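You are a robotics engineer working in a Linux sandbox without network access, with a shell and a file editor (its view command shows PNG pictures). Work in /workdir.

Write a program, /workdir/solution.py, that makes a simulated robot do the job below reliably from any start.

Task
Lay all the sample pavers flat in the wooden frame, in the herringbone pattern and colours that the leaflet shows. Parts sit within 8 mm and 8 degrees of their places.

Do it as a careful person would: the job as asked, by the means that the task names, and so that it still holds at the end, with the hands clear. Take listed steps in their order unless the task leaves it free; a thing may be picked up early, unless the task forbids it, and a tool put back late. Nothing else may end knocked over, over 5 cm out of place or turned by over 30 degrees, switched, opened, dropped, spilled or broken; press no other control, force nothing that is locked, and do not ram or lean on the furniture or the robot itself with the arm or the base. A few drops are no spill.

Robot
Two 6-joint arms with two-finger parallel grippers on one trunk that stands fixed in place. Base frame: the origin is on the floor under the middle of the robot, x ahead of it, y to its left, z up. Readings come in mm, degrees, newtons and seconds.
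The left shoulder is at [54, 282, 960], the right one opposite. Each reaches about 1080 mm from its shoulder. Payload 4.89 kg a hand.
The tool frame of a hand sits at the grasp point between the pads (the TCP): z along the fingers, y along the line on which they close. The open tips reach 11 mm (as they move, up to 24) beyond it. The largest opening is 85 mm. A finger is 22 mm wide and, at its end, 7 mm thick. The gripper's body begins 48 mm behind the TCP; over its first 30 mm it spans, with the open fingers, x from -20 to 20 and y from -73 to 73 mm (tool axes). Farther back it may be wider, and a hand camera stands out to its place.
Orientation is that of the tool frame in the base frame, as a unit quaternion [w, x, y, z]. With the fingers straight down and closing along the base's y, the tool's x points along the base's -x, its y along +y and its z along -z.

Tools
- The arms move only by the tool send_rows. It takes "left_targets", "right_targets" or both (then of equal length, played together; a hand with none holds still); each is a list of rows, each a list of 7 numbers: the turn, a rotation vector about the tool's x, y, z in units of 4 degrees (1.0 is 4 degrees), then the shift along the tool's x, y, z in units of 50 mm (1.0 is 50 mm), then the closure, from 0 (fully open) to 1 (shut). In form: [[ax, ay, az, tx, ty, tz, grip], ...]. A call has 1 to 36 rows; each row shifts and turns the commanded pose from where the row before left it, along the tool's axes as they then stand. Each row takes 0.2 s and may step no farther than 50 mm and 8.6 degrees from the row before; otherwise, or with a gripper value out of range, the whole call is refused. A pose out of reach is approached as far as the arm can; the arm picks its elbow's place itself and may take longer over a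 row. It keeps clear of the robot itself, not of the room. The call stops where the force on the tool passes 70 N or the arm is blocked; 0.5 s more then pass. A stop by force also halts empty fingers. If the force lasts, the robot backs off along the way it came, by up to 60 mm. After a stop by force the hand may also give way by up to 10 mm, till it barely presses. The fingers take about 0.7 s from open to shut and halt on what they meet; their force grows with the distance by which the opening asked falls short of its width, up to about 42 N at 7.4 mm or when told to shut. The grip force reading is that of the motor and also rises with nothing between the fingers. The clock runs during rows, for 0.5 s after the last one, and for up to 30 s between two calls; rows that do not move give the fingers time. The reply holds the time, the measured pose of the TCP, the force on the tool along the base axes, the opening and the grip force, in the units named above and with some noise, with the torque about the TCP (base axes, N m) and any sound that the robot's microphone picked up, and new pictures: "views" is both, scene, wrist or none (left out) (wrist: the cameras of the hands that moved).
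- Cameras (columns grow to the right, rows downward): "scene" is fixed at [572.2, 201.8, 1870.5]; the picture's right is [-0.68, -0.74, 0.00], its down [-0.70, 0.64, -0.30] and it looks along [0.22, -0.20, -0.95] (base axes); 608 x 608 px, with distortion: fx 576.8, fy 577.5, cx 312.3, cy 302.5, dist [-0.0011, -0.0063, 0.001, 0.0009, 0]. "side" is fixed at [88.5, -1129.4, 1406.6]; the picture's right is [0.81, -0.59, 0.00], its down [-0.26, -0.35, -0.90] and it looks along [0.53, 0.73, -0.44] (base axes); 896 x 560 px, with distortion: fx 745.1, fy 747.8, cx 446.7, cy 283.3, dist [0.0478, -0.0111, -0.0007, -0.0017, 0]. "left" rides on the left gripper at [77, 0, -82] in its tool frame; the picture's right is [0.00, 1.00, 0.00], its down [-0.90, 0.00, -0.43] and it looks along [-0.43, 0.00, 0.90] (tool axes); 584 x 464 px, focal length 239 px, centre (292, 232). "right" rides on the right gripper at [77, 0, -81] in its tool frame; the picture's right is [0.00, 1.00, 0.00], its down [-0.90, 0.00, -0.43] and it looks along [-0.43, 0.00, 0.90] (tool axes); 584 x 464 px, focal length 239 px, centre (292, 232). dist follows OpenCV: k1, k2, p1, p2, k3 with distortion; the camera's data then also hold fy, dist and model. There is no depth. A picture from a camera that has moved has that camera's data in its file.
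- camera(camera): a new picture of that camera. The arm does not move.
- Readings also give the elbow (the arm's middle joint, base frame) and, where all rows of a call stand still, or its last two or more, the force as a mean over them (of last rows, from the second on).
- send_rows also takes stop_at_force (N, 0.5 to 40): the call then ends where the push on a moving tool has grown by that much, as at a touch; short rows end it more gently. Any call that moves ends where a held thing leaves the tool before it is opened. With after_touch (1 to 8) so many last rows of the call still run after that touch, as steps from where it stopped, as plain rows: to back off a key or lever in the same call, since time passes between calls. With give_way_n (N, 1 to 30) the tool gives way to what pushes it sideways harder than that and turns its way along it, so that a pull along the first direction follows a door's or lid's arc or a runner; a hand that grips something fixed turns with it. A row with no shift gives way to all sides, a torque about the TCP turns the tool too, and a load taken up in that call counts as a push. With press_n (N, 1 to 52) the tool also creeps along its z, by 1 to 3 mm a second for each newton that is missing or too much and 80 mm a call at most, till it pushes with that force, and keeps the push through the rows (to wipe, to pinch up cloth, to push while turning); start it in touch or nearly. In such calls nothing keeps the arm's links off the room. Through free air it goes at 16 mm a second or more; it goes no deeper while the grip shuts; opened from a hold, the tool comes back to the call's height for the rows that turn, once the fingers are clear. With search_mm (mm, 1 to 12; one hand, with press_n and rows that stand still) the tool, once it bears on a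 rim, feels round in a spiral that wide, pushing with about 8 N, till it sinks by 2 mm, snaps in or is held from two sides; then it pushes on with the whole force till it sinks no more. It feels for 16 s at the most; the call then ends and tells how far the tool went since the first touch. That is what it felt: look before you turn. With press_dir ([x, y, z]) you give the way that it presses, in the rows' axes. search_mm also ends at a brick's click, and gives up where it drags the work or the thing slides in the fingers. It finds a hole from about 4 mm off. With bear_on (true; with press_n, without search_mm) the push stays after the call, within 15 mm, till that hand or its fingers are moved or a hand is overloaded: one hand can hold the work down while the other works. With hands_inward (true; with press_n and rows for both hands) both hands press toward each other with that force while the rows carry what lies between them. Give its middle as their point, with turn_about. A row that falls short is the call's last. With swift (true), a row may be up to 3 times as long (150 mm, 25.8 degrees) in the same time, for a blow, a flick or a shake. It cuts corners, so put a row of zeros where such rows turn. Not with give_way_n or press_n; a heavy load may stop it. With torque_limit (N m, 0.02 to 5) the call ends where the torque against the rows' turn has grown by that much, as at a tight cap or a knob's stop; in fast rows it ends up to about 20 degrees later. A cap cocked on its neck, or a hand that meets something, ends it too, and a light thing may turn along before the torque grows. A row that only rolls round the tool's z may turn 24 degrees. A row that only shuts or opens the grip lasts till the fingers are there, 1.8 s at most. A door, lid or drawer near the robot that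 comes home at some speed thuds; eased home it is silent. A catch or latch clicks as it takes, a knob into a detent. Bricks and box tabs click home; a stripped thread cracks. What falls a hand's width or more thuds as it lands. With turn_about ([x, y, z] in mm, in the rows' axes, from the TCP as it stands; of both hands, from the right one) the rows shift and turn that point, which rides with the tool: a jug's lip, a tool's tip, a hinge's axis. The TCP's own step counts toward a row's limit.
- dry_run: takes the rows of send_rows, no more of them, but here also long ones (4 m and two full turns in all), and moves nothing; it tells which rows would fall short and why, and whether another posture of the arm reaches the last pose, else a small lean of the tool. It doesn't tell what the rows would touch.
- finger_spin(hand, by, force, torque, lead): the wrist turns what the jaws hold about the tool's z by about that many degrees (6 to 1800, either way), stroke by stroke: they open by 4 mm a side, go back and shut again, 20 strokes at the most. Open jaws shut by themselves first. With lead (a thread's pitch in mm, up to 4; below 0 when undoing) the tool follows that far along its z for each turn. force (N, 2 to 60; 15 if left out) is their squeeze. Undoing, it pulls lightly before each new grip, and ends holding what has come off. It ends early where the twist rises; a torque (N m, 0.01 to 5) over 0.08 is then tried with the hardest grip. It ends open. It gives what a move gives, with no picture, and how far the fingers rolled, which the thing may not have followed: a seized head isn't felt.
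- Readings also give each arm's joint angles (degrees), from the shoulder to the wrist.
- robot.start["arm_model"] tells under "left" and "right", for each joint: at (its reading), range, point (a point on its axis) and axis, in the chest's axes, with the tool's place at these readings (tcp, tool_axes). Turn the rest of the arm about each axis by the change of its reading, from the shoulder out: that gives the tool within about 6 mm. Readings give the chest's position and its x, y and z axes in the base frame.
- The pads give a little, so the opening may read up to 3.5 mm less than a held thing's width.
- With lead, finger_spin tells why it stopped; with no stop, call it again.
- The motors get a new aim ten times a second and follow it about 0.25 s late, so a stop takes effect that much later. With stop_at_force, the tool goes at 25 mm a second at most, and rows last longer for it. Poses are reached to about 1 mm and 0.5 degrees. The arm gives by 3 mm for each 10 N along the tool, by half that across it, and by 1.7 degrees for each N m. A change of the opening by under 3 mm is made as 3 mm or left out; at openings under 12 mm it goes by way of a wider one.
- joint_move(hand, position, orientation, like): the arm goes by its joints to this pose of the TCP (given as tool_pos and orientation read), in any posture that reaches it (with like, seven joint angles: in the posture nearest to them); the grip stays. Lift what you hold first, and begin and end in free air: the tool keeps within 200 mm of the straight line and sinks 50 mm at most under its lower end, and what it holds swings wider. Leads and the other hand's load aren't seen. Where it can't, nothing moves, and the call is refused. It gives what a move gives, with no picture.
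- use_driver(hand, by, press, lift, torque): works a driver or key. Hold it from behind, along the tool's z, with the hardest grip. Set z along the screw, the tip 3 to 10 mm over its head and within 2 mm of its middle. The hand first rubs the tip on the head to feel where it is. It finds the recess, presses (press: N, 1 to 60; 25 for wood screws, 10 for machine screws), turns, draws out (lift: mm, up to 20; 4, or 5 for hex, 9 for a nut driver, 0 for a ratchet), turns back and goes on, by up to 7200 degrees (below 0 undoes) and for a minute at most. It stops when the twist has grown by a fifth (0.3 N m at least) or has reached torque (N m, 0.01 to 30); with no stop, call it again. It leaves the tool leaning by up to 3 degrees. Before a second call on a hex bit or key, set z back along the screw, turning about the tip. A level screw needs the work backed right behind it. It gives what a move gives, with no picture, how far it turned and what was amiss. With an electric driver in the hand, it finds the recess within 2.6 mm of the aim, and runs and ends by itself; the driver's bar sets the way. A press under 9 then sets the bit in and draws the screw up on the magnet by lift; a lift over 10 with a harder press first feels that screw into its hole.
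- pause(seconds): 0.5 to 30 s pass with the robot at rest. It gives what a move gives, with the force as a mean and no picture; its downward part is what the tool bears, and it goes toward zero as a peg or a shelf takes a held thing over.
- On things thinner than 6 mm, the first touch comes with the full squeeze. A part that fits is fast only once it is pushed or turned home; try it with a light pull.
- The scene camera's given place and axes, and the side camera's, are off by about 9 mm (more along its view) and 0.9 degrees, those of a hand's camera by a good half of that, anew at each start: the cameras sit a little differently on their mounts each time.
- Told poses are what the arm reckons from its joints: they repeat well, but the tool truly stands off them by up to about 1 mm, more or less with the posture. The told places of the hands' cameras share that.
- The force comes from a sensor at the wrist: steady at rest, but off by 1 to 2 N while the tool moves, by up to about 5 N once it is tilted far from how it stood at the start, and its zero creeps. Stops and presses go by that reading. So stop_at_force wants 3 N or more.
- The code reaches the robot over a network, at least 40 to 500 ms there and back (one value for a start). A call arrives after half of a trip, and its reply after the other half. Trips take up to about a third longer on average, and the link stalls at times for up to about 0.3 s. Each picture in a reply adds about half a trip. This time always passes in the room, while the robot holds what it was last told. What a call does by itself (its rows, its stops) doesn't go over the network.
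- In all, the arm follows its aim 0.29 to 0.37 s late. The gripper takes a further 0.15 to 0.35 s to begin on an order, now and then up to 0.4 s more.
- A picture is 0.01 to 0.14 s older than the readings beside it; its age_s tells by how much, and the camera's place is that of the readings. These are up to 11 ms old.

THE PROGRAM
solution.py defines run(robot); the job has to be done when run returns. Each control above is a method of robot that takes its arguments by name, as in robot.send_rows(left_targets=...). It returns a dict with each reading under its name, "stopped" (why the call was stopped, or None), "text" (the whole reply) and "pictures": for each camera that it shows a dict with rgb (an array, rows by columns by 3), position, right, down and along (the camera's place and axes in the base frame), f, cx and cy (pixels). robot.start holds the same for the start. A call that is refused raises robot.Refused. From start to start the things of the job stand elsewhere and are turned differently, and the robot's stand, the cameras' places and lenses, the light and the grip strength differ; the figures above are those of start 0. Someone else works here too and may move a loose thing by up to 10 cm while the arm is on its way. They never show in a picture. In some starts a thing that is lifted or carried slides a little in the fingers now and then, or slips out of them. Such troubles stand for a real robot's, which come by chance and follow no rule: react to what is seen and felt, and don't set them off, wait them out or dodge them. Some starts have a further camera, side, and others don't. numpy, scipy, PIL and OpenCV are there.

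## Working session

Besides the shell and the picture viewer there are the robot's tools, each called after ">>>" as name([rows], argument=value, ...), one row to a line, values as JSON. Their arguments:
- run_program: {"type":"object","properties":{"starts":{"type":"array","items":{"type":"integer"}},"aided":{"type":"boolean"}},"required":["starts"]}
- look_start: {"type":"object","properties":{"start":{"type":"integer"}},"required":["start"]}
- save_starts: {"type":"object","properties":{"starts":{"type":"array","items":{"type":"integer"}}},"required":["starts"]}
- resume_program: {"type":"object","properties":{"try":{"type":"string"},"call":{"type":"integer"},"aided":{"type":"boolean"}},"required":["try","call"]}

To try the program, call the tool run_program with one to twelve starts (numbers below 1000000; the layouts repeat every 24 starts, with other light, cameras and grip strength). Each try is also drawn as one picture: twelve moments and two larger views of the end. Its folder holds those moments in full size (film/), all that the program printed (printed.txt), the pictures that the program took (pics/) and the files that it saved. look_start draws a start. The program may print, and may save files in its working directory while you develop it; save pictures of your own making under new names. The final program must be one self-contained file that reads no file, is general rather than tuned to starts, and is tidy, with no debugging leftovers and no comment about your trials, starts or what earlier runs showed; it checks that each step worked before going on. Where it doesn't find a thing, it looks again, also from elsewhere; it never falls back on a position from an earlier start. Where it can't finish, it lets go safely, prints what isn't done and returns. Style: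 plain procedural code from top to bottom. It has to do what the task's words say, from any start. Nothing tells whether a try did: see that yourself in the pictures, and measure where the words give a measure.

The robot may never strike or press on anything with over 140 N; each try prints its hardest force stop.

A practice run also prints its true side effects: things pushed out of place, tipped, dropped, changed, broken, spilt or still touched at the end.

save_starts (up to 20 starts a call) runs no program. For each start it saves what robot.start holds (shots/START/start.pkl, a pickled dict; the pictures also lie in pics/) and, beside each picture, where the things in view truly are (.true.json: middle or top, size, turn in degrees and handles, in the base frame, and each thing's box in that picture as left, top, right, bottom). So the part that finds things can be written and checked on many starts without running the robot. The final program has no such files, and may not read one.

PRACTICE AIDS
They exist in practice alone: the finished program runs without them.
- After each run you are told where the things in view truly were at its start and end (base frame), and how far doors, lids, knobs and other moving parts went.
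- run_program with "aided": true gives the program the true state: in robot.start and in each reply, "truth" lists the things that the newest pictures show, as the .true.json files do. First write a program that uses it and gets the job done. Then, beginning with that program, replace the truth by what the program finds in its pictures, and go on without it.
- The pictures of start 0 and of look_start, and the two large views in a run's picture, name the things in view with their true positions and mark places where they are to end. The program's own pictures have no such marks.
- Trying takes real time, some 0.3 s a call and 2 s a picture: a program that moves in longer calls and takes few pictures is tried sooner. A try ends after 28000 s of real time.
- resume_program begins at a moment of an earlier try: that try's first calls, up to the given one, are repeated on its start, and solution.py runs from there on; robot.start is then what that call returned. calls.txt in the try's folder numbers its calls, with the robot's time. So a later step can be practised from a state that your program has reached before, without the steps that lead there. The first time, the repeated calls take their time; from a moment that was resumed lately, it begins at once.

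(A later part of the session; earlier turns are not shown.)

```bash
cd /workdir; cat dev/p1_head.py dev/p2_see.py dev/p3_fit.py
```

```text
"""Lay the sample pavers in the wooden frame, in the herringbone pattern of the leaflet.

Lengths are in mm and angles in degrees. A pose is a 4 x 4 matrix in the base frame.
"""
import functools
import itertools
from collections import Counter
from types import SimpleNamespace as Record

import cv2
import numpy as np
from scipy.optimize import least_squares, linear_sum_assignment
from scipy.spatial import ConvexHull
from scipy.spatial.transform import Rotation

# ---------------------------------------------------------------- the kit

HALF_SIZE = {"red": np.array([40.75, 20.0, 12.0]),
             "beige": np.array([40.75, 20.0, 12.0]),
             "grey": np.array([20.0, 20.0, 12.0])}
THICK = 24.0            # of a paver
PITCH = 41.5            # of the pattern's grid
ROUNDING = 2.7          # radius of the edges of pavers and rails
EDGE_SHADE = 0.25       # pixels by which such an edge's shading makes a thing look smaller

# The frame's own axes start in the middle of the sand bed, with x to the right
# and y away from whoever stands at the label.
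FRAME_INNER = np.array([166.75, 83.75])
FRAME_OUTER = np.array([186.75, 103.75])
RAIL_TOP = 16.5         # over the bed
BED_HEIGHT = 10.0       # over the table

# The leaflet's steps, a line each: colour, then column and row of the paver's middle on the 8 x 4 grid,
# counted from the far left. Red lies along the frame, beige across it.
PATTERN = [("grey", 0, 0), ("beige", 1, 0.5), ("beige", 0, 1.5),
           ("red", 0.5, 3), ("red", 1.5, 2), ("grey", 2, 0),
           ("grey", 2, 3), ("red", 2.5, 1), ("red", 3.5, 0),
           ("beige", 5, 0.5), ("beige", 4, 1.5), ("beige", 3, 2.5),
           ("red", 4.5, 3), ("grey", 6, 0), ("grey", 7, 0),
           ("red", 5.5, 2), ("red", 6.5, 1), ("beige", 7, 2.5), ("grey", 6, 3)]

# Colours as log(R / G) and log(B / G), each less that of the table top.
HUES = {"table": (0.0, 0.0), "red": (0.88, -0.07), "beige": (0.27, -0.15),
        "grey": (0.14, 0.14), "wood": (0.44, -0.42), "blue": (-0.07, 0.58)}
LABEL = {name: index for index, name in enumerate([*HUES, "white", "sand", "hidden"])}

# The stretch in front of the robot where the search for the kit begins.
WORK_LOW, WORK_HIGH, WORK_HEIGHT = np.array([450.0, -850.0]), np.array([1300.0, 850.0]), 740.0
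PARKED_AHEAD = 380.0    # of a hand that is out of the way


class Setback(Exception):
    """A step went wrong; the job goes on from what is known now."""


class Stuck(Exception):
    """The job cannot be carried on."""


# ---------------------------------------------------------------- geometry

CORNERS = np.array(list(itertools.product((-1.0, 1.0), repeat=3)))


def make_pose(place, yaw=0.0):
    pose = np.eye(4)
    cos, sin = np.cos(np.radians(yaw)), np.sin(np.radians(yaw))
    pose[:2, :2] = [[cos, -sin], [sin, cos]]
    pose[:3, 3] = place
    return pose


def twist(six):
    """The pose for a shift (first three numbers) and a rotation vector (last three)."""
    pose = np.eye(4)
    pose[:3, :3] = cv2.Rodrigues(np.radians(np.asarray(six[3:], float)))[0]
    pose[:3, 3] = six[:3]
    return pose


def untwist(pose):
    return np.array([*pose[:3, 3], *Rotation.from_matrix(pose[:3, :3]).as_rotvec(degrees=True)])


def inverse(pose):
    return np.linalg.inv(pose)


def apply(pose, points):
    return np.asarray(points) @ pose[:3, :3].T + pose[:3, 3]


def shifted(pose, by):
    return make_pose(by) @ pose


def yaw_of(pose):
    return np.degrees(np.arctan2(pose[1, 0], pose[0, 0]))


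def tilt_of(pose):
    """The angle between a pose's z axis and the upright."""
    return np.degrees(np.arccos(min(1.0, abs(pose[2, 2]))))


def wrap(angle, period=360.0):
    return (angle + period / 2) % period - period / 2


def unit(vectors):
    return vectors / np.maximum(np.linalg.norm(vectors, axis=-1, keepdims=True), 1e-9)


def grid(*axes):
    return np.stack(np.meshgrid(*axes, indexing="ij"), -1).reshape(-1, len(axes))


def make_box(pose, half, colour=None):
    return Record(pose=pose, half=np.asarray(half, float), colour=colour)


def make_paver(colour, pose):
    return make_box(pose, HALF_SIZE[colour], colour)


def corners_of(box):
    return apply(box.pose, CORNERS * box.half)


def distance_to(box, points):
    """Signed distance of points from a box."""
    beyond = np.abs(apply(inverse(box.pose), points)) - box.half
    return np.linalg.norm(np.maximum(beyond, 0), axis=-1) + np.minimum(beyond.max(-1), 0)


def entry_into(box, eye, points):
    """Where the ray from the eye through each point enters a box: 1 at the point, infinite if it misses."""
    into = inverse(box.pose)
    origin = apply(into, eye)
    rays = apply(into, points) - origin + 1e-9
    near, far = np.sort([(-box.half - origin) / rays, (box.half - origin) / rays], axis=0)
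    return np.where((near.max(1) < far.min(1)) & (far.min(1) > 0), near.max(1), np.inf)


def restated(box):
    """The same box with its axes named in each of the 24 ways."""
    turns = [twist([0, 0, 0, *turn]).round() for turn in Rotation.create_group("O").as_rotvec(degrees=True)]
    return [make_box(box.pose @ turn, box.half @ np.abs(turn[:3, :3]), box.colour) for turn in turns]


def turns_of(box):
    """The turns about its z axis that leave a box looking the same."""
    return [make_pose([0, 0, 0], turn) for turn in range(0, 360, 90 if box.half[0] == box.half[1] else 180)]


def rails_of(frame):
    """The frame's two long and two short rails."""
    middle, half = (FRAME_OUTER + FRAME_INNER) / 2, (FRAME_OUTER - FRAME_INNER) / 2
    level, height = (RAIL_TOP - BED_HEIGHT) / 2, (RAIL_TOP + BED_HEIGHT) / 2
    return ([make_box(frame @ make_pose([0, side * middle[1], level]), [FRAME_OUTER[0], half[1], height], "wood")
             for side in (-1, 1)]
            + [make_box(frame @ make_pose([side * middle[0], 0, level]), [half[0], FRAME_INNER[1], height], "wood")
               for side in (-1, 1)])


def bed_of(frame):
    return make_box(frame @ make_pose([0, 0, -BED_HEIGHT]), [*(FRAME_INNER + 1), BED_HEIGHT], "sand")


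def slot_pose(slot):
    """Where a paver of the pattern belongs, in the frame's axes."""
    colour, column, row = PATTERN[slot]
    return make_pose([(column - 3.5) * PITCH, (1.5 - row) * PITCH, THICK / 2], 90 if colour == "beige" else 0)


# ---------------------------------------------------------------- pictures

def project(view, points):
    """Pixels and depths of points."""
    local = (np.asarray(points) - view.pose[:3, 3]) @ view.pose[:3, :3]
    return local[..., :2] / np.maximum(local[..., 2:], 1.0) * view.focal + view.centre, local[..., 2]


def back_project(view, pixels, height):
    """Where the rays through pixels meet a level plane."""
    flat = (np.asarray(pixels, float) - view.centre) / view.focal
    rays = np.concatenate([flat, np.ones_like(flat[..., :1])], -1) @ view.pose[:3, :3].T
    return view.pose[:3, 3] + rays * (height - view.pose[2, 3]) / np.minimum(rays[..., 2:], -0.02)


def pixel_values(view, image, points, outside):
    pixels, depth = project(view, points)
    column, row = np.rint(np.clip(pixels, -1, 1e4)).astype(int).T
    inside = (depth.T > 1) & (column >= 0) & (row >= 0) & (column < image.shape[1]) & (row < image.shape[0])
    values = image[row * inside, column * inside]
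    values[~inside] = outside
    return values.T


def labels_at(view, points):
    return pixel_values(view, view.labels, points, LABEL["hidden"])


def outline_mask(view, points, grow=0):
    """The pixels inside the convex outline of points."""
    mask = np.zeros(view.rgb.shape[:2], np.uint8)
    pixels, depth = project(view, points)
    if (depth > 1).sum() >= 3:
        hull = cv2.convexHull(np.rint(np.clip(pixels[depth > 1], -2e4, 2e4) * 8).astype(np.int32))
        cv2.fillConvexPoly(mask, hull, 1, shift=3)
        if grow:
            cv2.polylines(mask, [hull], True, 1, 2 * grow + 1, shift=3)
    return mask > 0


def expected_labels(view, boxes, height):
    """The labels that a view would have with nothing but the boxes on a table at that height."""
    labels = np.full(view.labels.shape, LABEL["table"], np.uint8)
    nearest = np.full(labels.shape, np.inf)
    for box in boxes:
        mask, entry = outline_mask(view, corners_of(box)), np.full(labels.shape, np.inf)
        entry[mask] = entry_into(box, view.pose[:3, 3], back_project(view, np.argwhere(mask)[:, ::-1], height))
        labels[entry < nearest] = LABEL[box.colour]
        nearest = np.minimum(nearest, entry)
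    return labels


def disc(size):
    return cv2.getStructuringElement(cv2.MORPH_ELLIPSE, (int(size) | 1,) * 2)


def reshaped(mask, operation, size):
    return cv2.morphologyEx(np.uint8(mask), operation, disc(size)) > 0


def beige_on_sand(view, sand):
    """Where a view shows beige pavers in front of the sand. They have its colour, but are smooth and a little warmer."""
    light = np.log(view.rgb.sum(2) + 6)
    speckle = np.abs(cv2.GaussianBlur(light, (0, 0), 1.2) - cv2.GaussianBlur(light, (0, 0), 2.5))
    speckle = cv2.morphologyEx(speckle, cv2.MORPH_CLOSE, disc(9))
    table = speckle[view.labels == LABEL["table"]]
    smooth = speckle < 0.007 + (np.median(table) if len(table) else 0.005)
    smooth = reshaped(reshaped(smooth, cv2.MORPH_OPEN, 7), cv2.MORPH_DILATE, 9)
    blurred = cv2.GaussianBlur(view.rgb, (0, 0), 1.5) + 2
    warmth = np.log(blurred[..., 0] / blurred[..., 2])
    bare = warmth[sand & ~smooth & (view.labels == LABEL["beige"])]
    warmth -= np.percentile(bare, 40) if len(bare) else 0
    alike = np.isin(view.labels, [LABEL["beige"], LABEL["wood"]])
    return reshaped(reshaped(sand & alike & (warmth > np.where(smooth, 0.02, 0.1)), cv2.MORPH_CLOSE, 5), cv2.MORPH_OPEN, 7)


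def hues_of(rgb):
    rgb = rgb + 2.0
    return np.log(rgb[..., [0, 2]] / rgb[..., [1]])


def table_colour(view, frame):
    """The commonest colour on the work area round the frame."""
    spots = grid(np.arange(600.0, 1100, 5), np.arange(-600.0, 600, 5), [WORK_HEIGHT])
    if frame is not None:
        spots = spots[distance_to(make_box(frame, [*FRAME_OUTER, 500]), spots) > 20]
    colours = pixel_values(view, cv2.blur(view.rgb, (5, 5)), spots, 0).T
    colours = colours[colours[:, 1] > 0.36 * np.percentile(colours[:, 1], 95) + 10]
    hues = hues_of(colours)
    trials = hues[::max(1, len(hues) // 200)]
    near = np.linalg.norm(hues - trials[:, None], axis=2) < 0.05
    peak = hues[near[near.sum(1).argmax()]].mean(0)
    return np.median(colours[np.linalg.norm(hues - peak, axis=1) < 0.08], axis=0)


def raw_view(picture):
    """A picture as a pinhole camera would have taken it."""
    focal = np.array([picture["f"], picture.get("fy", picture["f"])], float)
    centre = np.array([picture["cx"], picture["cy"]], float) - 0.5
    rgb = np.asarray(picture["rgb"])[..., :3].astype(np.float32)
    if picture.get("dist") is not None:
        matrix = np.array([[focal[0], 0, centre[0]], [0, focal[1], centre[1]], [0, 0, 1]])
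        rgb = cv2.undistort(rgb, matrix, np.asarray(picture["dist"], float))
    pose = make_pose(picture["position"])
    pose[:3, :3] = Rotation.from_matrix(np.array([picture[axis] for axis in ("right", "down", "along")]).T).as_matrix()
    return Record(rgb=rgb, focal=focal, centre=centre, told=pose, pose=pose)


def label_view(view, table):
    """Name each pixel's colour, and prepare the channels in which edges are measured."""
    smooth = cv2.GaussianBlur(view.rgb, (0, 0), 1.0)
    hues = hues_of(smooth) - hues_of(table)
    view.labels = np.argmin([np.sum((hues - np.float32(hue)) ** 2, axis=2) for hue in HUES.values()], axis=0).astype(np.uint8)
    view.labels[(view.labels == LABEL["grey"]) & (smooth[..., 1] > 1.1 * table[1])] = LABEL["white"]
    view.labels[smooth.max(2) == 0] = LABEL["hidden"]
    red, green, blue = np.moveaxis(cv2.GaussianBlur(view.rgb, (0, 0), 0.7) / table, 2, 0)
    view.channels = np.dstack([red - green, blue - green, 0.3 * green]).astype(np.float32)

# ---------------------------------------------------------------- fitting shapes to pictures

def solve(residuals, spread, scale, start=None, steps=4):
    """Robust least squares. The unknowns are expected within their spread; those with none stay at 0."""
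    spread = np.asarray(spread, float)
    free = np.flatnonzero(spread)
    values = np.zeros(len(spread)) if start is None else start.copy()
    for _ in range(steps):
        errors = residuals(values)
        slopes = np.array([residuals(values + 0.01 * row) - errors for row in np.eye(len(spread))[free]]).T / 0.01
        weighted = slopes.T / (scale ** 2 + errors ** 2)
        prior = 1 / spread[free] ** 2
        values[free] -= np.linalg.solve(weighted @ slopes + np.diag(prior), weighted @ errors + prior * values[free])
    return values


def edge_samples(half, counts):
    """Points along a box's twelve edges, and the normals of the two faces that meet at each."""
    points, firsts, seconds = [], [], []
    for along in range(3):
        run = np.outer((np.arange(counts[along]) + 0.5) / counts[along] * 2 - 1, np.eye(3)[along])
        for signs in itertools.product((-1, 1), repeat=2):
            first, second = np.eye(3)[[(along + 1) % 3, (along + 2) % 3]] * np.array(signs)[:, None]
            points.append((run + first + second) * half)
            firsts.append(np.broadcast_to(first, run.shape))
            seconds.append(np.broadcast_to(second, run.shape))
    return np.vstack(points), np.vstack(firsts), np.vstack(seconds)


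def visible_edges(view, box, others, creases):
    """Points on the outline of a rounded box, if asked also on the edges inside it.

    Returns them with their directions along the edge and out of the box, and which are inside the outline."""
    eye = apply(inverse(box.pose), view.pose[:3, 3])
    spacing = max(2.5, 4 * np.linalg.norm(eye) / view.focal[0])
    core = np.maximum(box.half - ROUNDING, 0.1)
    points, first, second = edge_samples(core, np.ceil(2 * core / spacing).astype(int))
    along, sight = np.cross(first, second), eye - points
    faces = (np.sum(sight * first, 1) > 0).astype(int) + (np.sum(sight * second, 1) > 0)
    outward = unit(np.cross(along, sight))
    outward *= np.sign(np.sum(outward * (first + second), 1))[:, None]
    outward[faces == 2] = unit(first + second)[faces == 2]
    grain = np.abs(project(view, apply(box.pose, points))[1])[:, None] / view.focal[0]
    points = apply(box.pose, points + (ROUNDING - EDGE_SHADE * grain) * outward)
    along, outward = along @ box.pose[:3, :3].T, outward @ box.pose[:3, :3].T
    keep = ((faces == 1) | (faces == 2) & creases) & (labels_at(view, points) != LABEL["hidden"])
    within = points - 1.5 * grain * outward
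    for other in others:
        keep[keep] = entry_into(other, view.pose[:3, 3], within[keep]) >= 1
    return points[keep], along[keep], outward[keep], faces[keep] == 2


def trace(view, box, others, reach, creases=False):
    """Find in the picture, within reach pixels, the edges that a box should show."""
    points, along, outward, inner = visible_edges(view, box, others, creases)
    seen = Record(view=view, points=apply(inverse(box.pose), points), inner=inner,
                  pixels=np.zeros((0, 2)), normals=np.zeros((0, 2)), found=np.zeros(0, bool))
    if len(points) == 0:
        return seen
    pixels = project(view, points)[0]
    tangents = unit(project(view, points + along)[0] - pixels)
    seen.normals = tangents[:, ::-1] * [1, -1]
    seen.normals[np.sum((project(view, points + outward)[0] - pixels) * seen.normals, 1) < 0] *= -1
    offsets = np.arange(-np.ceil(reach) - 1, np.ceil(reach) + 1.1, 0.5)
    lines = pixels[:, None] + seen.normals[:, None] * offsets[:, None]
    profiles = sum(cv2.remap(view.channels, np.float32(lines + tangents[:, None] * aside), None, cv2.INTER_LINEAR,
                             borderMode=cv2.BORDER_REPLICATE) for aside in (-2, -1, 0, 1, 2)) / 5
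    contrast = np.linalg.norm(profiles[:, 2:] - profiles[:, :-2], axis=2)
    before, middle, after = contrast[:, :-2], contrast[:, 1:-1], contrast[:, 2:]
    peaks = np.where((middle >= before) & (middle > after), middle, 0)
    inside, outside = (cv2.remap(view.labels, np.float32(lines[:, 2:-2] + seen.normals[:, None] * aside), None,
                                 cv2.INTER_NEAREST) == LABEL[box.colour] for aside in (-2.5, 2.5))
    likely = np.exp(-(offsets[2:-2] / reach) ** 2) * np.where(inside, 1, 0.2) * np.where(outside & ~inner[:, None], 0.5, 1)
    best = np.arange(len(points)), np.argmax(np.minimum(peaks, 0.25) * likely, axis=1)
    fine = 0.25 * (before[best] - after[best]) / np.minimum(before[best] - 2 * middle[best] + after[best], -1e-9)
    seen.found = peaks[best] > 0.02
    seen.pixels = pixels + seen.normals * np.where(seen.found, offsets[2:-2][best[1]] + fine, 0)[:, None]
    return seen


def edge_errors(seen, pose):
    """How many pixels the traced edges lie off those of the box at a pose."""
    errors = np.sum((project(seen.view, apply(pose, seen.points))[0] - seen.pixels) * seen.normals, 1)
    return errors * seen.found * np.where(seen.inner, 0.5, 1.0)


def fit(views, origin, boxes, others, spread, reaches, creases=False):
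    """Move a rigid group of boxes onto its edges in the views; spread is in the axes of the origin.

    Returns the origin's new pose, the share of the edges that agree, and how many points were tried."""
    mounts = [inverse(origin) @ box.pose for box in boxes]
    values = np.zeros(6)
    for reach in reaches:
        moved = [make_box(origin @ twist(values) @ mount, box.half, box.colour) for box, mount in zip(boxes, mounts)]
        traces = [(trace(view, box, others + [part for part in moved if part is not box], reach, creases), mount)
                  for view in views for box, mount in zip(moved, mounts)]
        traces = [(seen, mount) for seen, mount in traces if len(seen.points)]
        if not traces:
            return Record(pose=origin, share=0.0, count=0)

        def residuals(trial):
            pose = origin @ twist(trial)
            return np.concatenate([edge_errors(seen, pose @ mount) for seen, mount in traces])

        values = solve(residuals, spread, 0.2 * reach, values, steps=3)
    agreeing = np.concatenate([seen.found for seen, _ in traces]) & (np.abs(residuals(values)) < 0.8)
    return Record(pose=origin @ twist(values), share=agreeing.mean(), count=len(agreeing))


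def fit_box(views, box, pose, others, spread, reaches, creases=False):
    return fit(views, pose, [make_box(pose, box.half, box.colour)], others, spread, reaches, creases)


def match(view, patch, half, poses, margin):
    """For each pose of a box, from -1 to 1: how well it fills a patch of the picture and ends where that ends."""
    signs, first, second = edge_samples(np.ones(3), np.clip(half // 8, 1, 8).astype(int))
    eyes = np.einsum("nji,nj->ni", poses[:, :3, :3], view.pose[:3, 3] - poses[:, :3, 3])
    on_outline = (eyes @ first.T > np.abs(first) @ half) != (eyes @ second.T > np.abs(second) @ half)

    def values(points):
        return pixel_values(view, patch, points @ poses[:, :3, :3].transpose(0, 2, 1) + poses[:, None, :3, 3], 0.5)

    inside = values(signs * np.maximum(half - margin, 0)).mean(1)
    return inside - np.sum(values(signs * (half + margin)) * on_outline, 1) / np.maximum(on_outline.sum(1), 1)


def climb(poses, rate):
    """From each pose, go by ever smaller random steps to the best one near it. Returns these, the best first.

    rate gives the worth of poses when the steps have a given size."""
    chance = np.random.default_rng(0)
    for size in np.geomspace(16, 1, 16):
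        steps = chance.normal(0, size, (len(poses), 80, 6)) * (chance.random((len(poses), 80, 6)) < 0.5)
        steps[:, 0] = 0
        steps, trials = steps.reshape(-1, 6), np.repeat(poses, 80, axis=0)
        trials[:, :3, :3] = Rotation.from_rotvec(steps[:, 3:], degrees=True).as_matrix() @ trials[:, :3, :3]
        trials[:, :3, 3] += steps[:, :3]
        worth = rate(trials, size).reshape(len(poses), 80)
        poses = trials[np.arange(len(poses)) * 80 + worth.argmax(1)]
    return poses[np.argsort(-worth.max(1))]


def level_poses(places, yaws):
    poses = np.tile(np.array([make_pose([0, 0, 0], yaw) for yaw in yaws]), (len(places), 1, 1))
    poses[:, :3, 3] = np.repeat(places, len(yaws), axis=0)
    return poses


def patches_of(mask, least):
    """The connected patches of a mask that have at least so many pixels, the largest first."""
    count, numbers, stats, _ = cv2.connectedComponentsWithStats(mask.astype(np.uint8), connectivity=4)
    order = sorted(range(1, count), key=lambda number: -stats[number, cv2.CC_STAT_AREA])
    return [numbers == number for number in order if stats[number, cv2.CC_STAT_AREA] >= least]


def middle_of(patch):
    return np.argwhere(patch).mean(0)[::-1]


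# ---------------------------------------------------------------- finding the frame and the leaflet

def fit_frame(views, frame, others, spread, reaches):
    return fit(views, frame, rails_of(frame), others + [bed_of(frame)], spread, reaches)


def find_frame(view, height):
    """The frame's pose from one view, or None; height is where the table top is expected."""
    step = 4.0
    xs, ys = (np.arange(low, high, step) for low, high in zip(WORK_LOW, WORK_HIGH))
    level = height + BED_HEIGHT
    wood = (labels_at(view, grid(xs, ys, [level + RAIL_TOP])) == LABEL["wood"]).reshape(len(xs), len(ys))
    span = np.arange(-60, 61) * step
    best = (0.0,)
    for yaw in range(-180, 0, 3):
        beyond = (np.abs(grid(span, span) @ make_pose([0, 0, 0], yaw)[:2, :2]) - (FRAME_INNER + FRAME_OUTER) / 2).max(1)
        rail, beside = np.abs(beyond) < 9, np.abs(np.abs(beyond) - 25) < 8
        kernel = (rail / rail.sum() - beside / beside.sum()).reshape(len(span), len(span))
        scores = cv2.filter2D(np.float32(wood), -1, np.float32(kernel), borderType=cv2.BORDER_CONSTANT)
        i, j = np.unravel_index(scores.argmax(), scores.shape)
        best = max(best, (scores[i, j], xs[i], ys[j], yaw))
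    if best[0] < 0.25:
        return None
    frame = make_pose([*best[1:3], level], best[3])
    grain = np.linalg.norm(frame[:3, 3] - view.pose[:3, 3]) / view.focal[0]
    found = fit_frame([view], frame, [], [20, 20, 20, 0, 0, 5], np.maximum(np.array([12, 8, 5, 3]) / grain, 2))
    if found.share < 0.4:
        return None
    frame = fit_frame([view], make_pose([*frame[:2, 3], level], yaw_of(found.pose)), [], [20, 20, 0, 0, 0, 2],
                      np.maximum(np.array([12, 8]) / grain, 2)).pose
    label = grid(np.arange(-40.0, 41, 4), [-97, -94, -91], [RAIL_TOP])
    near, far = (labels_at(view, apply(found.pose, label * [side, side, 1])) for side in (1, -1))
    turned = np.mean(near == LABEL["wood"]) > 0.7 and np.mean(far == LABEL["blue"]) > 0.15
    return frame @ make_pose([0, 0, 0], 180 * turned)


def leaflet_boxes(foot):
    """The leaning leaflet and its prop, from the pose of the middle of its lower edge."""
    return [make_box(foot @ twist([0, 0, 3, 0, 30, 0]) @ make_pose([1.5, 0, 148.5]), [1.5, 210, 148.5], "white"),
            make_box(foot @ make_pose([125, 0, 40]), [75, 185, 40], "white")]


def find_leaflet(view, height):
    """The pose of the middle of the leaflet's lower edge, or None."""
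    board = leaflet_boxes(np.eye(4))[0]
    white = cv2.morphologyEx(np.uint8(view.labels == LABEL["white"]), cv2.MORPH_CLOSE, np.ones((3, 3)))
    best_score, best = 0.6, None
    for patch in patches_of(white, 1500)[:6]:
        hull = cv2.convexHull(np.argwhere(patch)[:, ::-1].astype(np.int32))
        filled = cv2.fillConvexPoly(np.zeros(patch.shape, np.float32), hull, 1.0)
        foot = make_pose(back_project(view, middle_of(filled), height + board.pose[2, 3]) - board.pose[:3, 3])
        for step in (20.0, 8.0, 3.0):
            around = np.arange(-3, 4) * step
            feet = level_poses(foot[:3, 3] + grid(around, around, [0]), yaw_of(foot) + around / 2)
            scores = match(view, cv2.GaussianBlur(filled, (0, 0), step / 3), board.half, feet @ board.pose, 10)
            foot = feet[scores.argmax()]
        if scores.max() > best_score:
            best_score, best = scores.max(), foot
    return best
```

```bash
cd /workdir; cat dev/p4_hand.py; sed -n 1,300p dev/p5_world.py
```

```text
# ---------------------------------------------------------------- the hand and the arm

ARM_LENGTH, ARM_OFFSET, WRIST_LINK, TOOL_LENGTH = 817.0, 134.0, 100.0, 242.0
WIDE, READY, RELEASE, SHUT = 85.0, 52.0, 47.0, 0.0       # openings of the gripper
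GRIP_DEPTH = 7.0        # how far down a paver's sides the fingertips go
FINGERS_DOWN = np.diag([-1.0, 1.0, -1.0, 1.0])


def tip_reach(width):
    """How far the fingertips stand beyond the TCP."""
    return np.interp(width, [0, 20, 40, 50, 60, 70, 85], [23.7, 23.7, 22.0, 20.5, 18.5, 16.0, 11.0])


def gripper_parts(width):
    """The corners of convex pieces that cover the gripper, in the tool's axes."""
    tip, inner = tip_reach(width), width / 2
    parts = [np.vstack([grid([-21, 21], [-36, 36], [-50, -85]), grid([-38, 38], [-20, 20], [-66, -85])])]
    for side in (-1, 1):
        parts += [grid([-11, 11], [side * inner, side * (inner + 7.5)], [tip, tip - 40]),
                  np.vstack([grid([-8, 8], [side * inner, side * (inner + 11)], [tip - 9]),
                             grid([-14, 14], [side * (inner - 1), side * (inner + 22)], [tip - 48])]),
                  np.vstack([grid([-20, 20], [side * (inner + 1), side * (inner + 15)], [tip - 44]),
                             grid([-14, 14], [side * (inner + 34)], [tip - 54]),
                             grid([-20, 20], [side * 8, side * 68], [-85])])]
    return parts


@functools.lru_cache
def hand_points(width):
    """Points all over the hand with its camera, closest together on the pads, in the tool's axes."""
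    tip, inner = tip_reach(width), width / 2
    pads = grid(np.linspace(-11, 11, 9), [-inner - 7.5, -inner, inner, inner + 7.5], [tip, tip - 7, tip - 16])
    camera = grid([40, 60, 85, 110], [-25, 0, 25], [-66, -95, -125])
    body = grid([-60, -30, 0, 30], [-45, 0, 45], [-90, -130, -170])
    return np.vstack([pads, camera, body, *gripper_parts(width)])


def tool_pose(place, yaw, lean=(0.0, 0.0)):
    """Fingers down and the camera behind, as seen along yaw; then tipped by the level rotation vector lean."""
    return twist([*place, *lean, 0]) @ make_pose([0, 0, 0], yaw) @ FINGERS_DOWN


def aimed_pose(arm, place, roll, lean):
    """A tool pose at a place, rolled by so much from the arm's heading, with the fingers leaning away from the shoulder."""
    heading = np.arctan2(*(place - arm.base)[1::-1])
    return tool_pose(place, np.degrees(heading) + 8 * arm.side + roll, lean * np.array([np.sin(heading), -np.cos(heading)]))


def posture(arm, pose):
    """For a tool pose: the length that the arm has to spare, its heading, and the angle of its last joint."""
    fingers = pose[:3, 2]
    wrist = pose[:3, 3] - TOOL_LENGTH * fingers - arm.base
    heading = np.arctan2(wrist[1], wrist[0]) + arm.side * np.arcsin(min(1, ARM_OFFSET / np.hypot(*wrist[:2])))
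    across = np.array([-np.sin(heading), np.cos(heading), 0])
    outward = unit(np.cross(fingers, across))
    links = wrist - WRIST_LINK * outward
    spare = ARM_LENGTH - np.linalg.norm(links - (links @ across) * across)
    return spare, np.degrees(heading), np.degrees(np.arctan2(-pose[:3, 1] @ outward, -pose[:3, 0] @ outward))


def reachable(arm, pose, spare=4.0):
    left_over, _, roll = posture(arm, pose)
    return left_over >= spare and abs(roll) <= 168


def within_reach(arm, pose):
    """A tool pose, drawn toward the shoulder if the arm is too short for it."""
    for _ in range(40):
        if posture(arm, pose)[0] < 2:
            pose = shifted(pose, unit((arm.base - pose[:3, 3]) * [1, 1, 0]) * 3)
    return pose


def coordinates(arm, pose):
    """Place, yaw and lean of a tool pose, with the yaw inside the last joint's range."""
    axis = np.cross([0, 0, -1], pose[:3, 2])
    lean = unit(axis) * np.degrees(np.arctan2(np.linalg.norm(axis), -pose[2, 2]))
    _, heading, roll = posture(arm, pose)
    yaw = yaw_of(twist([0, 0, 0, *-lean]) @ pose @ FINGERS_DOWN)
    return np.array([*pose[:3, 3], heading + roll + wrap(yaw - heading - roll), *lean[:2]])


def path_through(arm, poses, stride):
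    """The poses on straight lines from the arm's aim through the given ones, a row of send_rows apart."""
    marks = [coordinates(arm, pose) for pose in (arm.aim, *poses)]
    path = []
    for start, end in zip(marks, marks[1:]):
        change = end - start
        count = max(np.linalg.norm(change[:3]) / stride, (abs(change[3]) + np.linalg.norm(change[4:])) / 8, 1)
        path += [tool_pose(mark[:3], mark[3], mark[4:]) for mark in np.linspace(start, end, int(np.ceil(count)) + 1)[1:]]
    return path


def take_readings(job, reply):
    for arm in job.arms:
        if arm.name + "_tool_pos" in reply:
            w, x, y, z = reply[arm.name + "_orientation"]
            told = make_pose(reply[arm.name + "_tool_pos"])
            told[:3, :3] = Rotation.from_quat([x, y, z, w]).as_matrix()
            arm.pose = shifted(told, arm.offset)
            arm.width = reply[arm.name + "_gripper_width"]
            arm.force = np.array(reply[arm.name + "_contact_force"])


def mark_lost(job, colour, place):
    """Put a paver on the list of those to look for, with the place to begin at."""
    job.lost.append(Record(colour=colour, place=np.array([*place[:2], job.level + THICK])))


def holding(arm, paver):
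    return abs(arm.width - 2 * paver.half[1]) < 5


def move(job, arm, poses, opening=None, stride=48.0, rest=0, **options):
    """Move a hand through poses, then rest for some rows. Returns why it ended short, or None.

    Rows count from the pose last commanded. That is kept as the arm's aim, and drawn toward the readings."""
    if opening is not None:
        arm.opening = opening
    closure = float(1 - arm.opening / WIDE)
    path = path_through(arm, poses, stride)
    path += [path[-1] if path else arm.aim] * rest
    for first in range(0, len(path), 36):
        part = path[first:first + 36]
        steps = [untwist(inverse(start) @ end) for start, end in zip([arm.aim] + part, part)]
        rows = [[*np.round(step[3:] / 4, 6).tolist(), *np.round(step[:3] / 50, 6).tolist(), closure] for step in steps]
        reply = job.robot.send_rows(**{arm.name + "_targets": rows}, **options)
        take_readings(job, reply)
        miss = untwist(inverse(part[-1]) @ arm.pose)
        stopped = reply["stopped"] or ("the hand fell short of its aim" if np.abs(miss).max() > 4 else None)
        arm.readings = 1 if stopped else arm.readings + 1
        arm.aim = arm.pose if stopped else part[-1] @ twist(miss * max(0.15, 1 / arm.readings))
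        if arm.held is not None and (not holding(arm, arm.held) or "left the tool" in (stopped or "")):
            mark_lost(job, arm.held.colour, arm.pose[:3, 3])
            arm.held = None
            raise Setback("a paver slipped out of the fingers")
        if stopped:
            return stopped
    return None


def set_opening(job, arm, opening):
    move(job, arm, [], opening, rest=1)


def lift(job, arm, height, rest=0):
    move(job, arm, [within_reach(arm, shifted(arm.aim, [0, 0, height]))], rest=rest)


def feel_down(job, arm, pose, force=5.0, stride=3.0):
    """Go slowly to a pose. Returns whether something was touched on the way."""
    return move(job, arm, [pose], stride=stride, stop_at_force=force) is not None

# ---------------------------------------------------------------- what is where

def laid_pavers(job, but=None):
    return [make_paver(PATTERN[slot][0], job.frame @ pose) for slot, pose in job.laid.items() if slot != but]


def slot_paver(job, slot):
    """A paver as it should lie in a slot."""
    return make_paver(PATTERN[slot][0], job.frame @ slot_pose(slot))


def open_slots(job):
    return [slot for slot in range(len(PATTERN)) if slot not in job.laid]


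def missing_colours(job):
    """A colour for each paver that the pattern still needs and that is not known to lie anywhere."""
    at_hand = job.loose + [arm.held for arm in job.arms if arm.held is not None]
    return list((Counter(PATTERN[slot][0] for slot in open_slots(job)) - Counter(paver.colour for paver in at_hand)).elements())


def leaflet_of(job):
    return [] if job.leaflet is None else leaflet_boxes(job.leaflet)


def low_things(job, but=None):
    """The frame with its bed, and all pavers that are not in a hand."""
    if job.frame is None:
        return []
    return rails_of(job.frame) + [bed_of(job.frame)] + laid_pavers(job) + [paver for paver in job.loose if paver is not but]


def things(job, but=None):
    return low_things(job, but) + leaflet_of(job)


def add_loose(job, colour, pose, sure):
    job.loose.append(Record(**vars(make_paver(colour, pose)), sure=sure, grain=3.0))


def forget(job, paver):
    job.loose = [other for other in job.loose if other is not paver]


def lies_flat_at(paver, height):
    return tilt_of(paver.pose) < 2 and abs(paver.pose[2, 3] - THICK / 2 - height) < 2


def clearance(points, boxes):
    """The least distance of points from boxes; the leaflet is given a wider berth."""
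    low, high = points.min(0), points.max(0)
    least = 60.0
    for box in boxes:
        extent = np.abs(box.pose[:3, :3]) @ box.half + least + 10
        if (box.pose[:3, 3] + extent > low).all() and (box.pose[:3, 3] - extent < high).all():
            least = min(least, distance_to(box, points).min() - (10 if box.colour == "white" else 0))
    return least


def hand_clearance(job, pose, opening, boxes):
    points = apply(pose, hand_points(opening))
    return min(clearance(points, boxes), points[:, 2].min() - job.level)


def rim_points(paver):
    return apply(paver.pose, edge_samples(paver.half, (paver.half // 2.5).astype(int))[0])


def waist_points(paver):
    """Points round a paver at half its height."""
    return apply(paver.pose, edge_samples(paver.half * [1, 1, 0], [*(paver.half[:2] // 2).astype(int), 0])[0])


def mismatch(first, second):
    """How far the corners of one box lie from those of another."""
    return np.linalg.norm(corners_of(first)[:, None] - corners_of(second), axis=2).min(1).max()


def overlap(first, second):
    return min(distance_to(first, second.pose[:3, 3]), distance_to(second, first.pose[:3, 3])) < 8


def table_margin(job, points):
    """How far points lie inside the table's outline."""
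    return -(points[..., :2] @ job.outline.equations[:, :2].T + job.outline.equations[:, 2]).max(-1)


# ---------------------------------------------------------------- reading the views

def look(job, arm=None):
    """A new view from an arm's camera, or from the scene camera."""
    name = "scene" if arm is None else arm.name
    view = raw_view(job.robot.camera(camera=name)["pictures"][name])
    view.arm = arm
    if arm is not None:
        view.tool = view.told @ inverse(arm.mount)
        view.tool[:3, 3] = arm.pose[:3, 3]
        view.told = view.tool @ arm.mount
    view.pose = view.told @ twist(job.camera_error[name])
    if name not in job.table_colour:
        job.table_colour[name] = table_colour(view, job.frame)
    label_view(view, job.table_colour[name])
    if arm is not None:
        for part in gripper_parts(arm.width):
            view.labels[outline_mask(view, apply(view.tool, part), 2 if arm.calibrated else 18)] = LABEL["hidden"]
    return view


def grain_at(view, place):
    """The size of a pixel at a place."""
    return np.linalg.norm(place - view.pose[:3, 3]) / view.focal[0]


def covered_by(view, boxes):
    mask = np.zeros(view.labels.shape, bool)
    for box in boxes:
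        mask |= outline_mask(view, corners_of(box), 2)
    return mask


def table_outline(job, views):
    """The convex outline of what the views show of the table top."""
    corners = [corners_of(bed_of(job.frame))]
    for view in views:
        for patch in patches_of(reshaped(view.labels == LABEL["table"], cv2.MORPH_OPEN, 5), 2500):
            corners.append(back_project(view, cv2.convexHull(np.argwhere(patch)[:, ::-1].astype(np.int32))[:, 0], job.level))
    return ConvexHull(np.clip(np.vstack(corners)[:, :2], WORK_LOW, WORK_HIGH))


def beyond_table(job, view):
    """The pixels that do not look onto the table."""
    pixels = np.moveaxis(np.indices(view.labels.shape)[::-1], 0, -1)
    return table_margin(job, back_project(view, pixels, job.level)) < 0


def pavers_in(job, view):
    """The pavers that a view shows lying flat on the table."""
    known = rails_of(job.frame) + [bed_of(job.frame)] + laid_pavers(job) + leaflet_of(job)
    unclear = covered_by(view, known) | (view.labels == LABEL["hidden"])
    found = []
    for colour, half in HALF_SIZE.items():
        blind = unclear | beyond_table(job, view) if colour == "grey" else unclear
        shows = view.labels == LABEL[colour]
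        image = cv2.GaussianBlur(np.float32(np.where(blind, 0.5, shows)), (0, 0), 1.0)
        patches = patches_of(reshaped(shows & ~blind, cv2.MORPH_OPEN, 5), 100)
        while patches:
            patch = patches.pop()
            middle = back_project(view, middle_of(patch), job.level + THICK / 2)
            grain = grain_at(view, middle)
            if grain > 3.2 or patch.sum() * grain ** 2 < 1.6 * half[0] * half[1] or table_margin(job, middle) < -40:
                continue
            around = np.arange(-5, 6) * half[0] / 7
            poses = level_poses(middle + grid(around, around, [0]), np.arange(0, 90 if colour == "grey" else 180, 10))
            pose = poses[match(view, image, half, poses, 5).argmax()]
            around = np.arange(-2, 3) * 1.5
            poses = level_poses(pose[:3, 3] + grid(around, around, [0]), yaw_of(pose) + around * 2)
            scores = match(view, image, half, poses, 3)
            if scores.max() < 0.45:
                continue
            found.append(Record(**vars(make_paver(colour, poses[scores.argmax()])), grain=grain, score=scores.max()))
            rest = patch & ~outline_mask(view, corners_of(found[-1]), 3)
            if rest.sum() < 0.8 * patch.sum():
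                patches += patches_of(rest, 100)
    for paver in found:
        others = known + [other for other in found if other is not paver]
        result = fit_box([view], paver, paver.pose, others, [4, 4, 0, 0, 0, 6], (max(2.0, 3 / paver.grain), 2, 1.5))
        paver.pose, paver.sure = result.pose, paver.grain < 1.3 and paver.score > 0.75 and result.share > 0.65
        paver.share = result.share
    return found


def note_pavers(job, view, take_new=True):
    """Bring the list of loose pavers up to date with a view."""
    found = [paver for paver in pavers_in(job, view) if take_new or paver.sure]
    kept = []
    for paver in job.loose:
        again = next((other for other in found if overlap(paver, other)), None)
        if again is not None:
            found = [other for other in found if other is not again]
            better = again.sure or not paver.sure and again.grain < paver.grain
            kept.append(again if better and lies_flat_at(paver, job.level) else paver)
        else:
            labels = labels_at(view, apply(paver.pose, grid(*np.linspace(-0.6, 0.6, 4) * paver.half[:, None])))
            if np.mean(labels == LABEL["table"]) < 0.5:
                kept.append(paver)
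    job.loose = kept + found if take_new else kept


def note_frame(job, view, held=()):
    """Follow the frame in a view. If its rails are not where they were, it is to be found afresh."""
    others = laid_pavers(job) + job.loose + list(held)
    result = fit_frame([view], job.frame, others, [0.2, 0.2, 0.1, 0, 0, 0.03], (3, 1.5))
    rails = rails_of(result.pose)
    checks = [fit_box([view], rail, rail.pose, others + [bed_of(result.pose)] + [other for other in rails if other is not rail],
                      np.full(6, 0.01), (3,)) for rail in rails]
    report('frame', result.share, result.count, untwist(inverse(job.frame) @ result.pose)[[0, 1, 2, 5]], [(round(float(c.share), 2), c.count) for c in checks])
    if any(check.count > 25 and check.share < 0.25 for check in checks):
        job.frame_known = False
    elif result.share > 0.6:
        job.frame = result.pose


def note_laid(job, view, slot):
    """Measure how a laid paver lies; it counts as checked if the view shows it there, flat on the bed."""
    paver = make_paver(PATTERN[slot][0], job.frame @ job.laid[slot])
    others = rails_of(job.frame) + laid_pavers(job, but=slot) + job.loose
    top = paver.pose @ make_pose([0, 0, THICK / 2])
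    spots = apply(top, grid(*np.linspace(-0.6, 0.6, 5) * paver.half[:2, None], [0]))
    if np.mean(labels_at(view, spots) == LABEL[paver.colour]) < 0.7:
        report('laid', slot, 'colour', np.mean(labels_at(view, spots) == LABEL[paver.colour]))
        return
    shade = np.median(pixel_values(view, view.channels, spots, 0), axis=1)
    likeness = np.exp(-np.sum((view.channels - shade) ** 2, axis=2) / (0.3 * np.linalg.norm(shade)) ** 2)
    likeness = np.float32(np.where(view.labels == LABEL["hidden"], 0.5, likeness))
    around = np.arange(-7.0, 8)
    poses = level_poses(top[:3, 3] + grid(around, around, [0]), yaw_of(top) + around[1:-1] * 1.5)
    matched = poses[match(view, likeness, paver.half * [1, 1, 0] - [1.5, 1.5, 0], poses, 1.5).argmax()]
    results = [fit_box([view], paver, pose, others, [1, 1, 0, 0, 0, 1.5], (3, 2, 1.5))
               for pose in (paver.pose, shifted(matched, [0, 0, -THICK / 2]))]
    best = max(results, key=lambda result: result.share)
    report('laid', slot, [round(float(r.share), 2) for r in results], best.count, untwist(inverse(slot_pose(slot)) @ inverse(job.frame) @ best.pose)[[0, 1, 5]],
           'moved', untwist(inverse(paver.pose) @ best.pose)[[0, 1, 5]])
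    if best.share > 0.55:
        job.laid[slot] = inverse(job.frame) @ best.pose
        job.unchecked.discard(slot)


def note_held(arm, view):
    """Measure how the paver lies in the fingers, where it may have slid or swung."""
    before = view.tool @ arm.held.pose
    best = fit_box([view], arm.held, before, [], [2, 0.5, 0.5, 0, 0.2, 0.3], (4, 2, 1.5), creases=True)
    first = best.share
    if best.share < 0.85:
        tips = apply(inverse(arm.held.pose), [0, 0, tip_reach(arm.width) - GRIP_DEPTH / 2])
        starts = [before @ twist([*tips, 0, pitch, 0]) @ make_pose([aside, 0, depth] - tips)
                  for aside, depth, pitch in grid([-10, -5, 0, 5, 10], [-3, 0], [-30, -20, -10, 0, 10, 20, 30])]
        other = max((fit_box([view], arm.held, start, [], [3, 0.5, 2, 0, 5, 0.3], (6, 3, 1.5), creases=True)
                     for start in starts), key=lambda result: result.share)
        if other.share > best.share + 0.12 and (best.share < 0.5 or np.abs(untwist(inverse(best.pose) @ other.pose)).max() > 2):
            best = other
    arm.held.sure = best.share > 0.5
    report('held' if best.share == first and arm.held.sure else 'SLID', first, best.share, best.count, untwist(inverse(before) @ best.pose)[[0, 1, 2, 4]])
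    if arm.held.sure:
        arm.held.pose = inverse(view.tool) @ best.pose


# ---------------------------------------------------------------- getting about

def travel(job, arm, goal, opening=None, rest=0):
    """Go to a pose over all things and round the leaflet; a held paver is kept well in from the table's edge."""
    opening = arm.opening if opening is None else opening
    top = max([job.level + BED_HEIGHT + THICK] + [corners_of(paver)[:, 2].max() for paver in job.loose])
    top += 40 * bool(missing_colours(job))
    if arm.held is None:
        points, gap, stride = hand_points(opening), 25.0, 48.0
    else:
        points, gap, stride = np.vstack([hand_points(40.0), rim_points(arm.held)]), 12.0 if arm.held.sure else 40.0, 30.0

    def over(pose):
        return within_reach(arm, shifted(pose, [0, 0, max(0.0, top + gap - apply(pose, points)[:, 2].min())]))

    if opening != arm.opening and over(arm.aim)[2, 3] > arm.aim[2, 3] + 25:
        move(job, arm, [over(arm.aim)])
    start, end = over(arm.aim), over(goal)
    nearest = PARKED_AHEAD if arm.held is None or np.linalg.norm((end - start)[:2, 3]) < 40 else job.frame[0, 3] - 60
    best = None
    for backs in sorted(itertools.product((0, 80, 200), repeat=2), key=sum):
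        detour = [within_reach(arm, shifted(pose, [max(-back, nearest - pose[0, 3]), 0, 0])) for pose, back in zip((start, end), backs)]
        route = [start, *detour, end, goal]
        route = [pose for pose, last in zip(route, [arm.aim] + route) if np.abs(pose - last).max() > 1e-6] or [goal]
        room = min(min(clearance(apply(pose, points), leaflet_of(job)), posture(arm, pose)[0] + 1)
                   for pose in path_through(arm, route, 20.0))
        if best is None or room > best[0]:
            best = room, route
        if room > 0:
            break
    if best[0] <= 0: report('TIGHT', best[0], start[:3, 3], end[:3, 3])
    stopped = move(job, arm, best[1], opening, stride, rest)
    if stopped:
        raise Setback(stopped)


def park(job, arm):
    if not arm.parked:
        travel(job, arm, tool_pose([PARKED_AHEAD, 620 * arm.side, arm.base[2] + 40], 30 * arm.side))
        arm.parked = True


def bring(job, arm, goal, opening=None, rest=0):
    """Send the other arm aside, then travel."""
    for other in job.arms:
        if other is not arm:
            park(job, other)
    arm.parked = False
    travel(job, arm, goal, opening, rest)


def look_from(job, arm, pose):
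    bring(job, arm, pose, WIDE if arm.held is None else None, rest=2)
```

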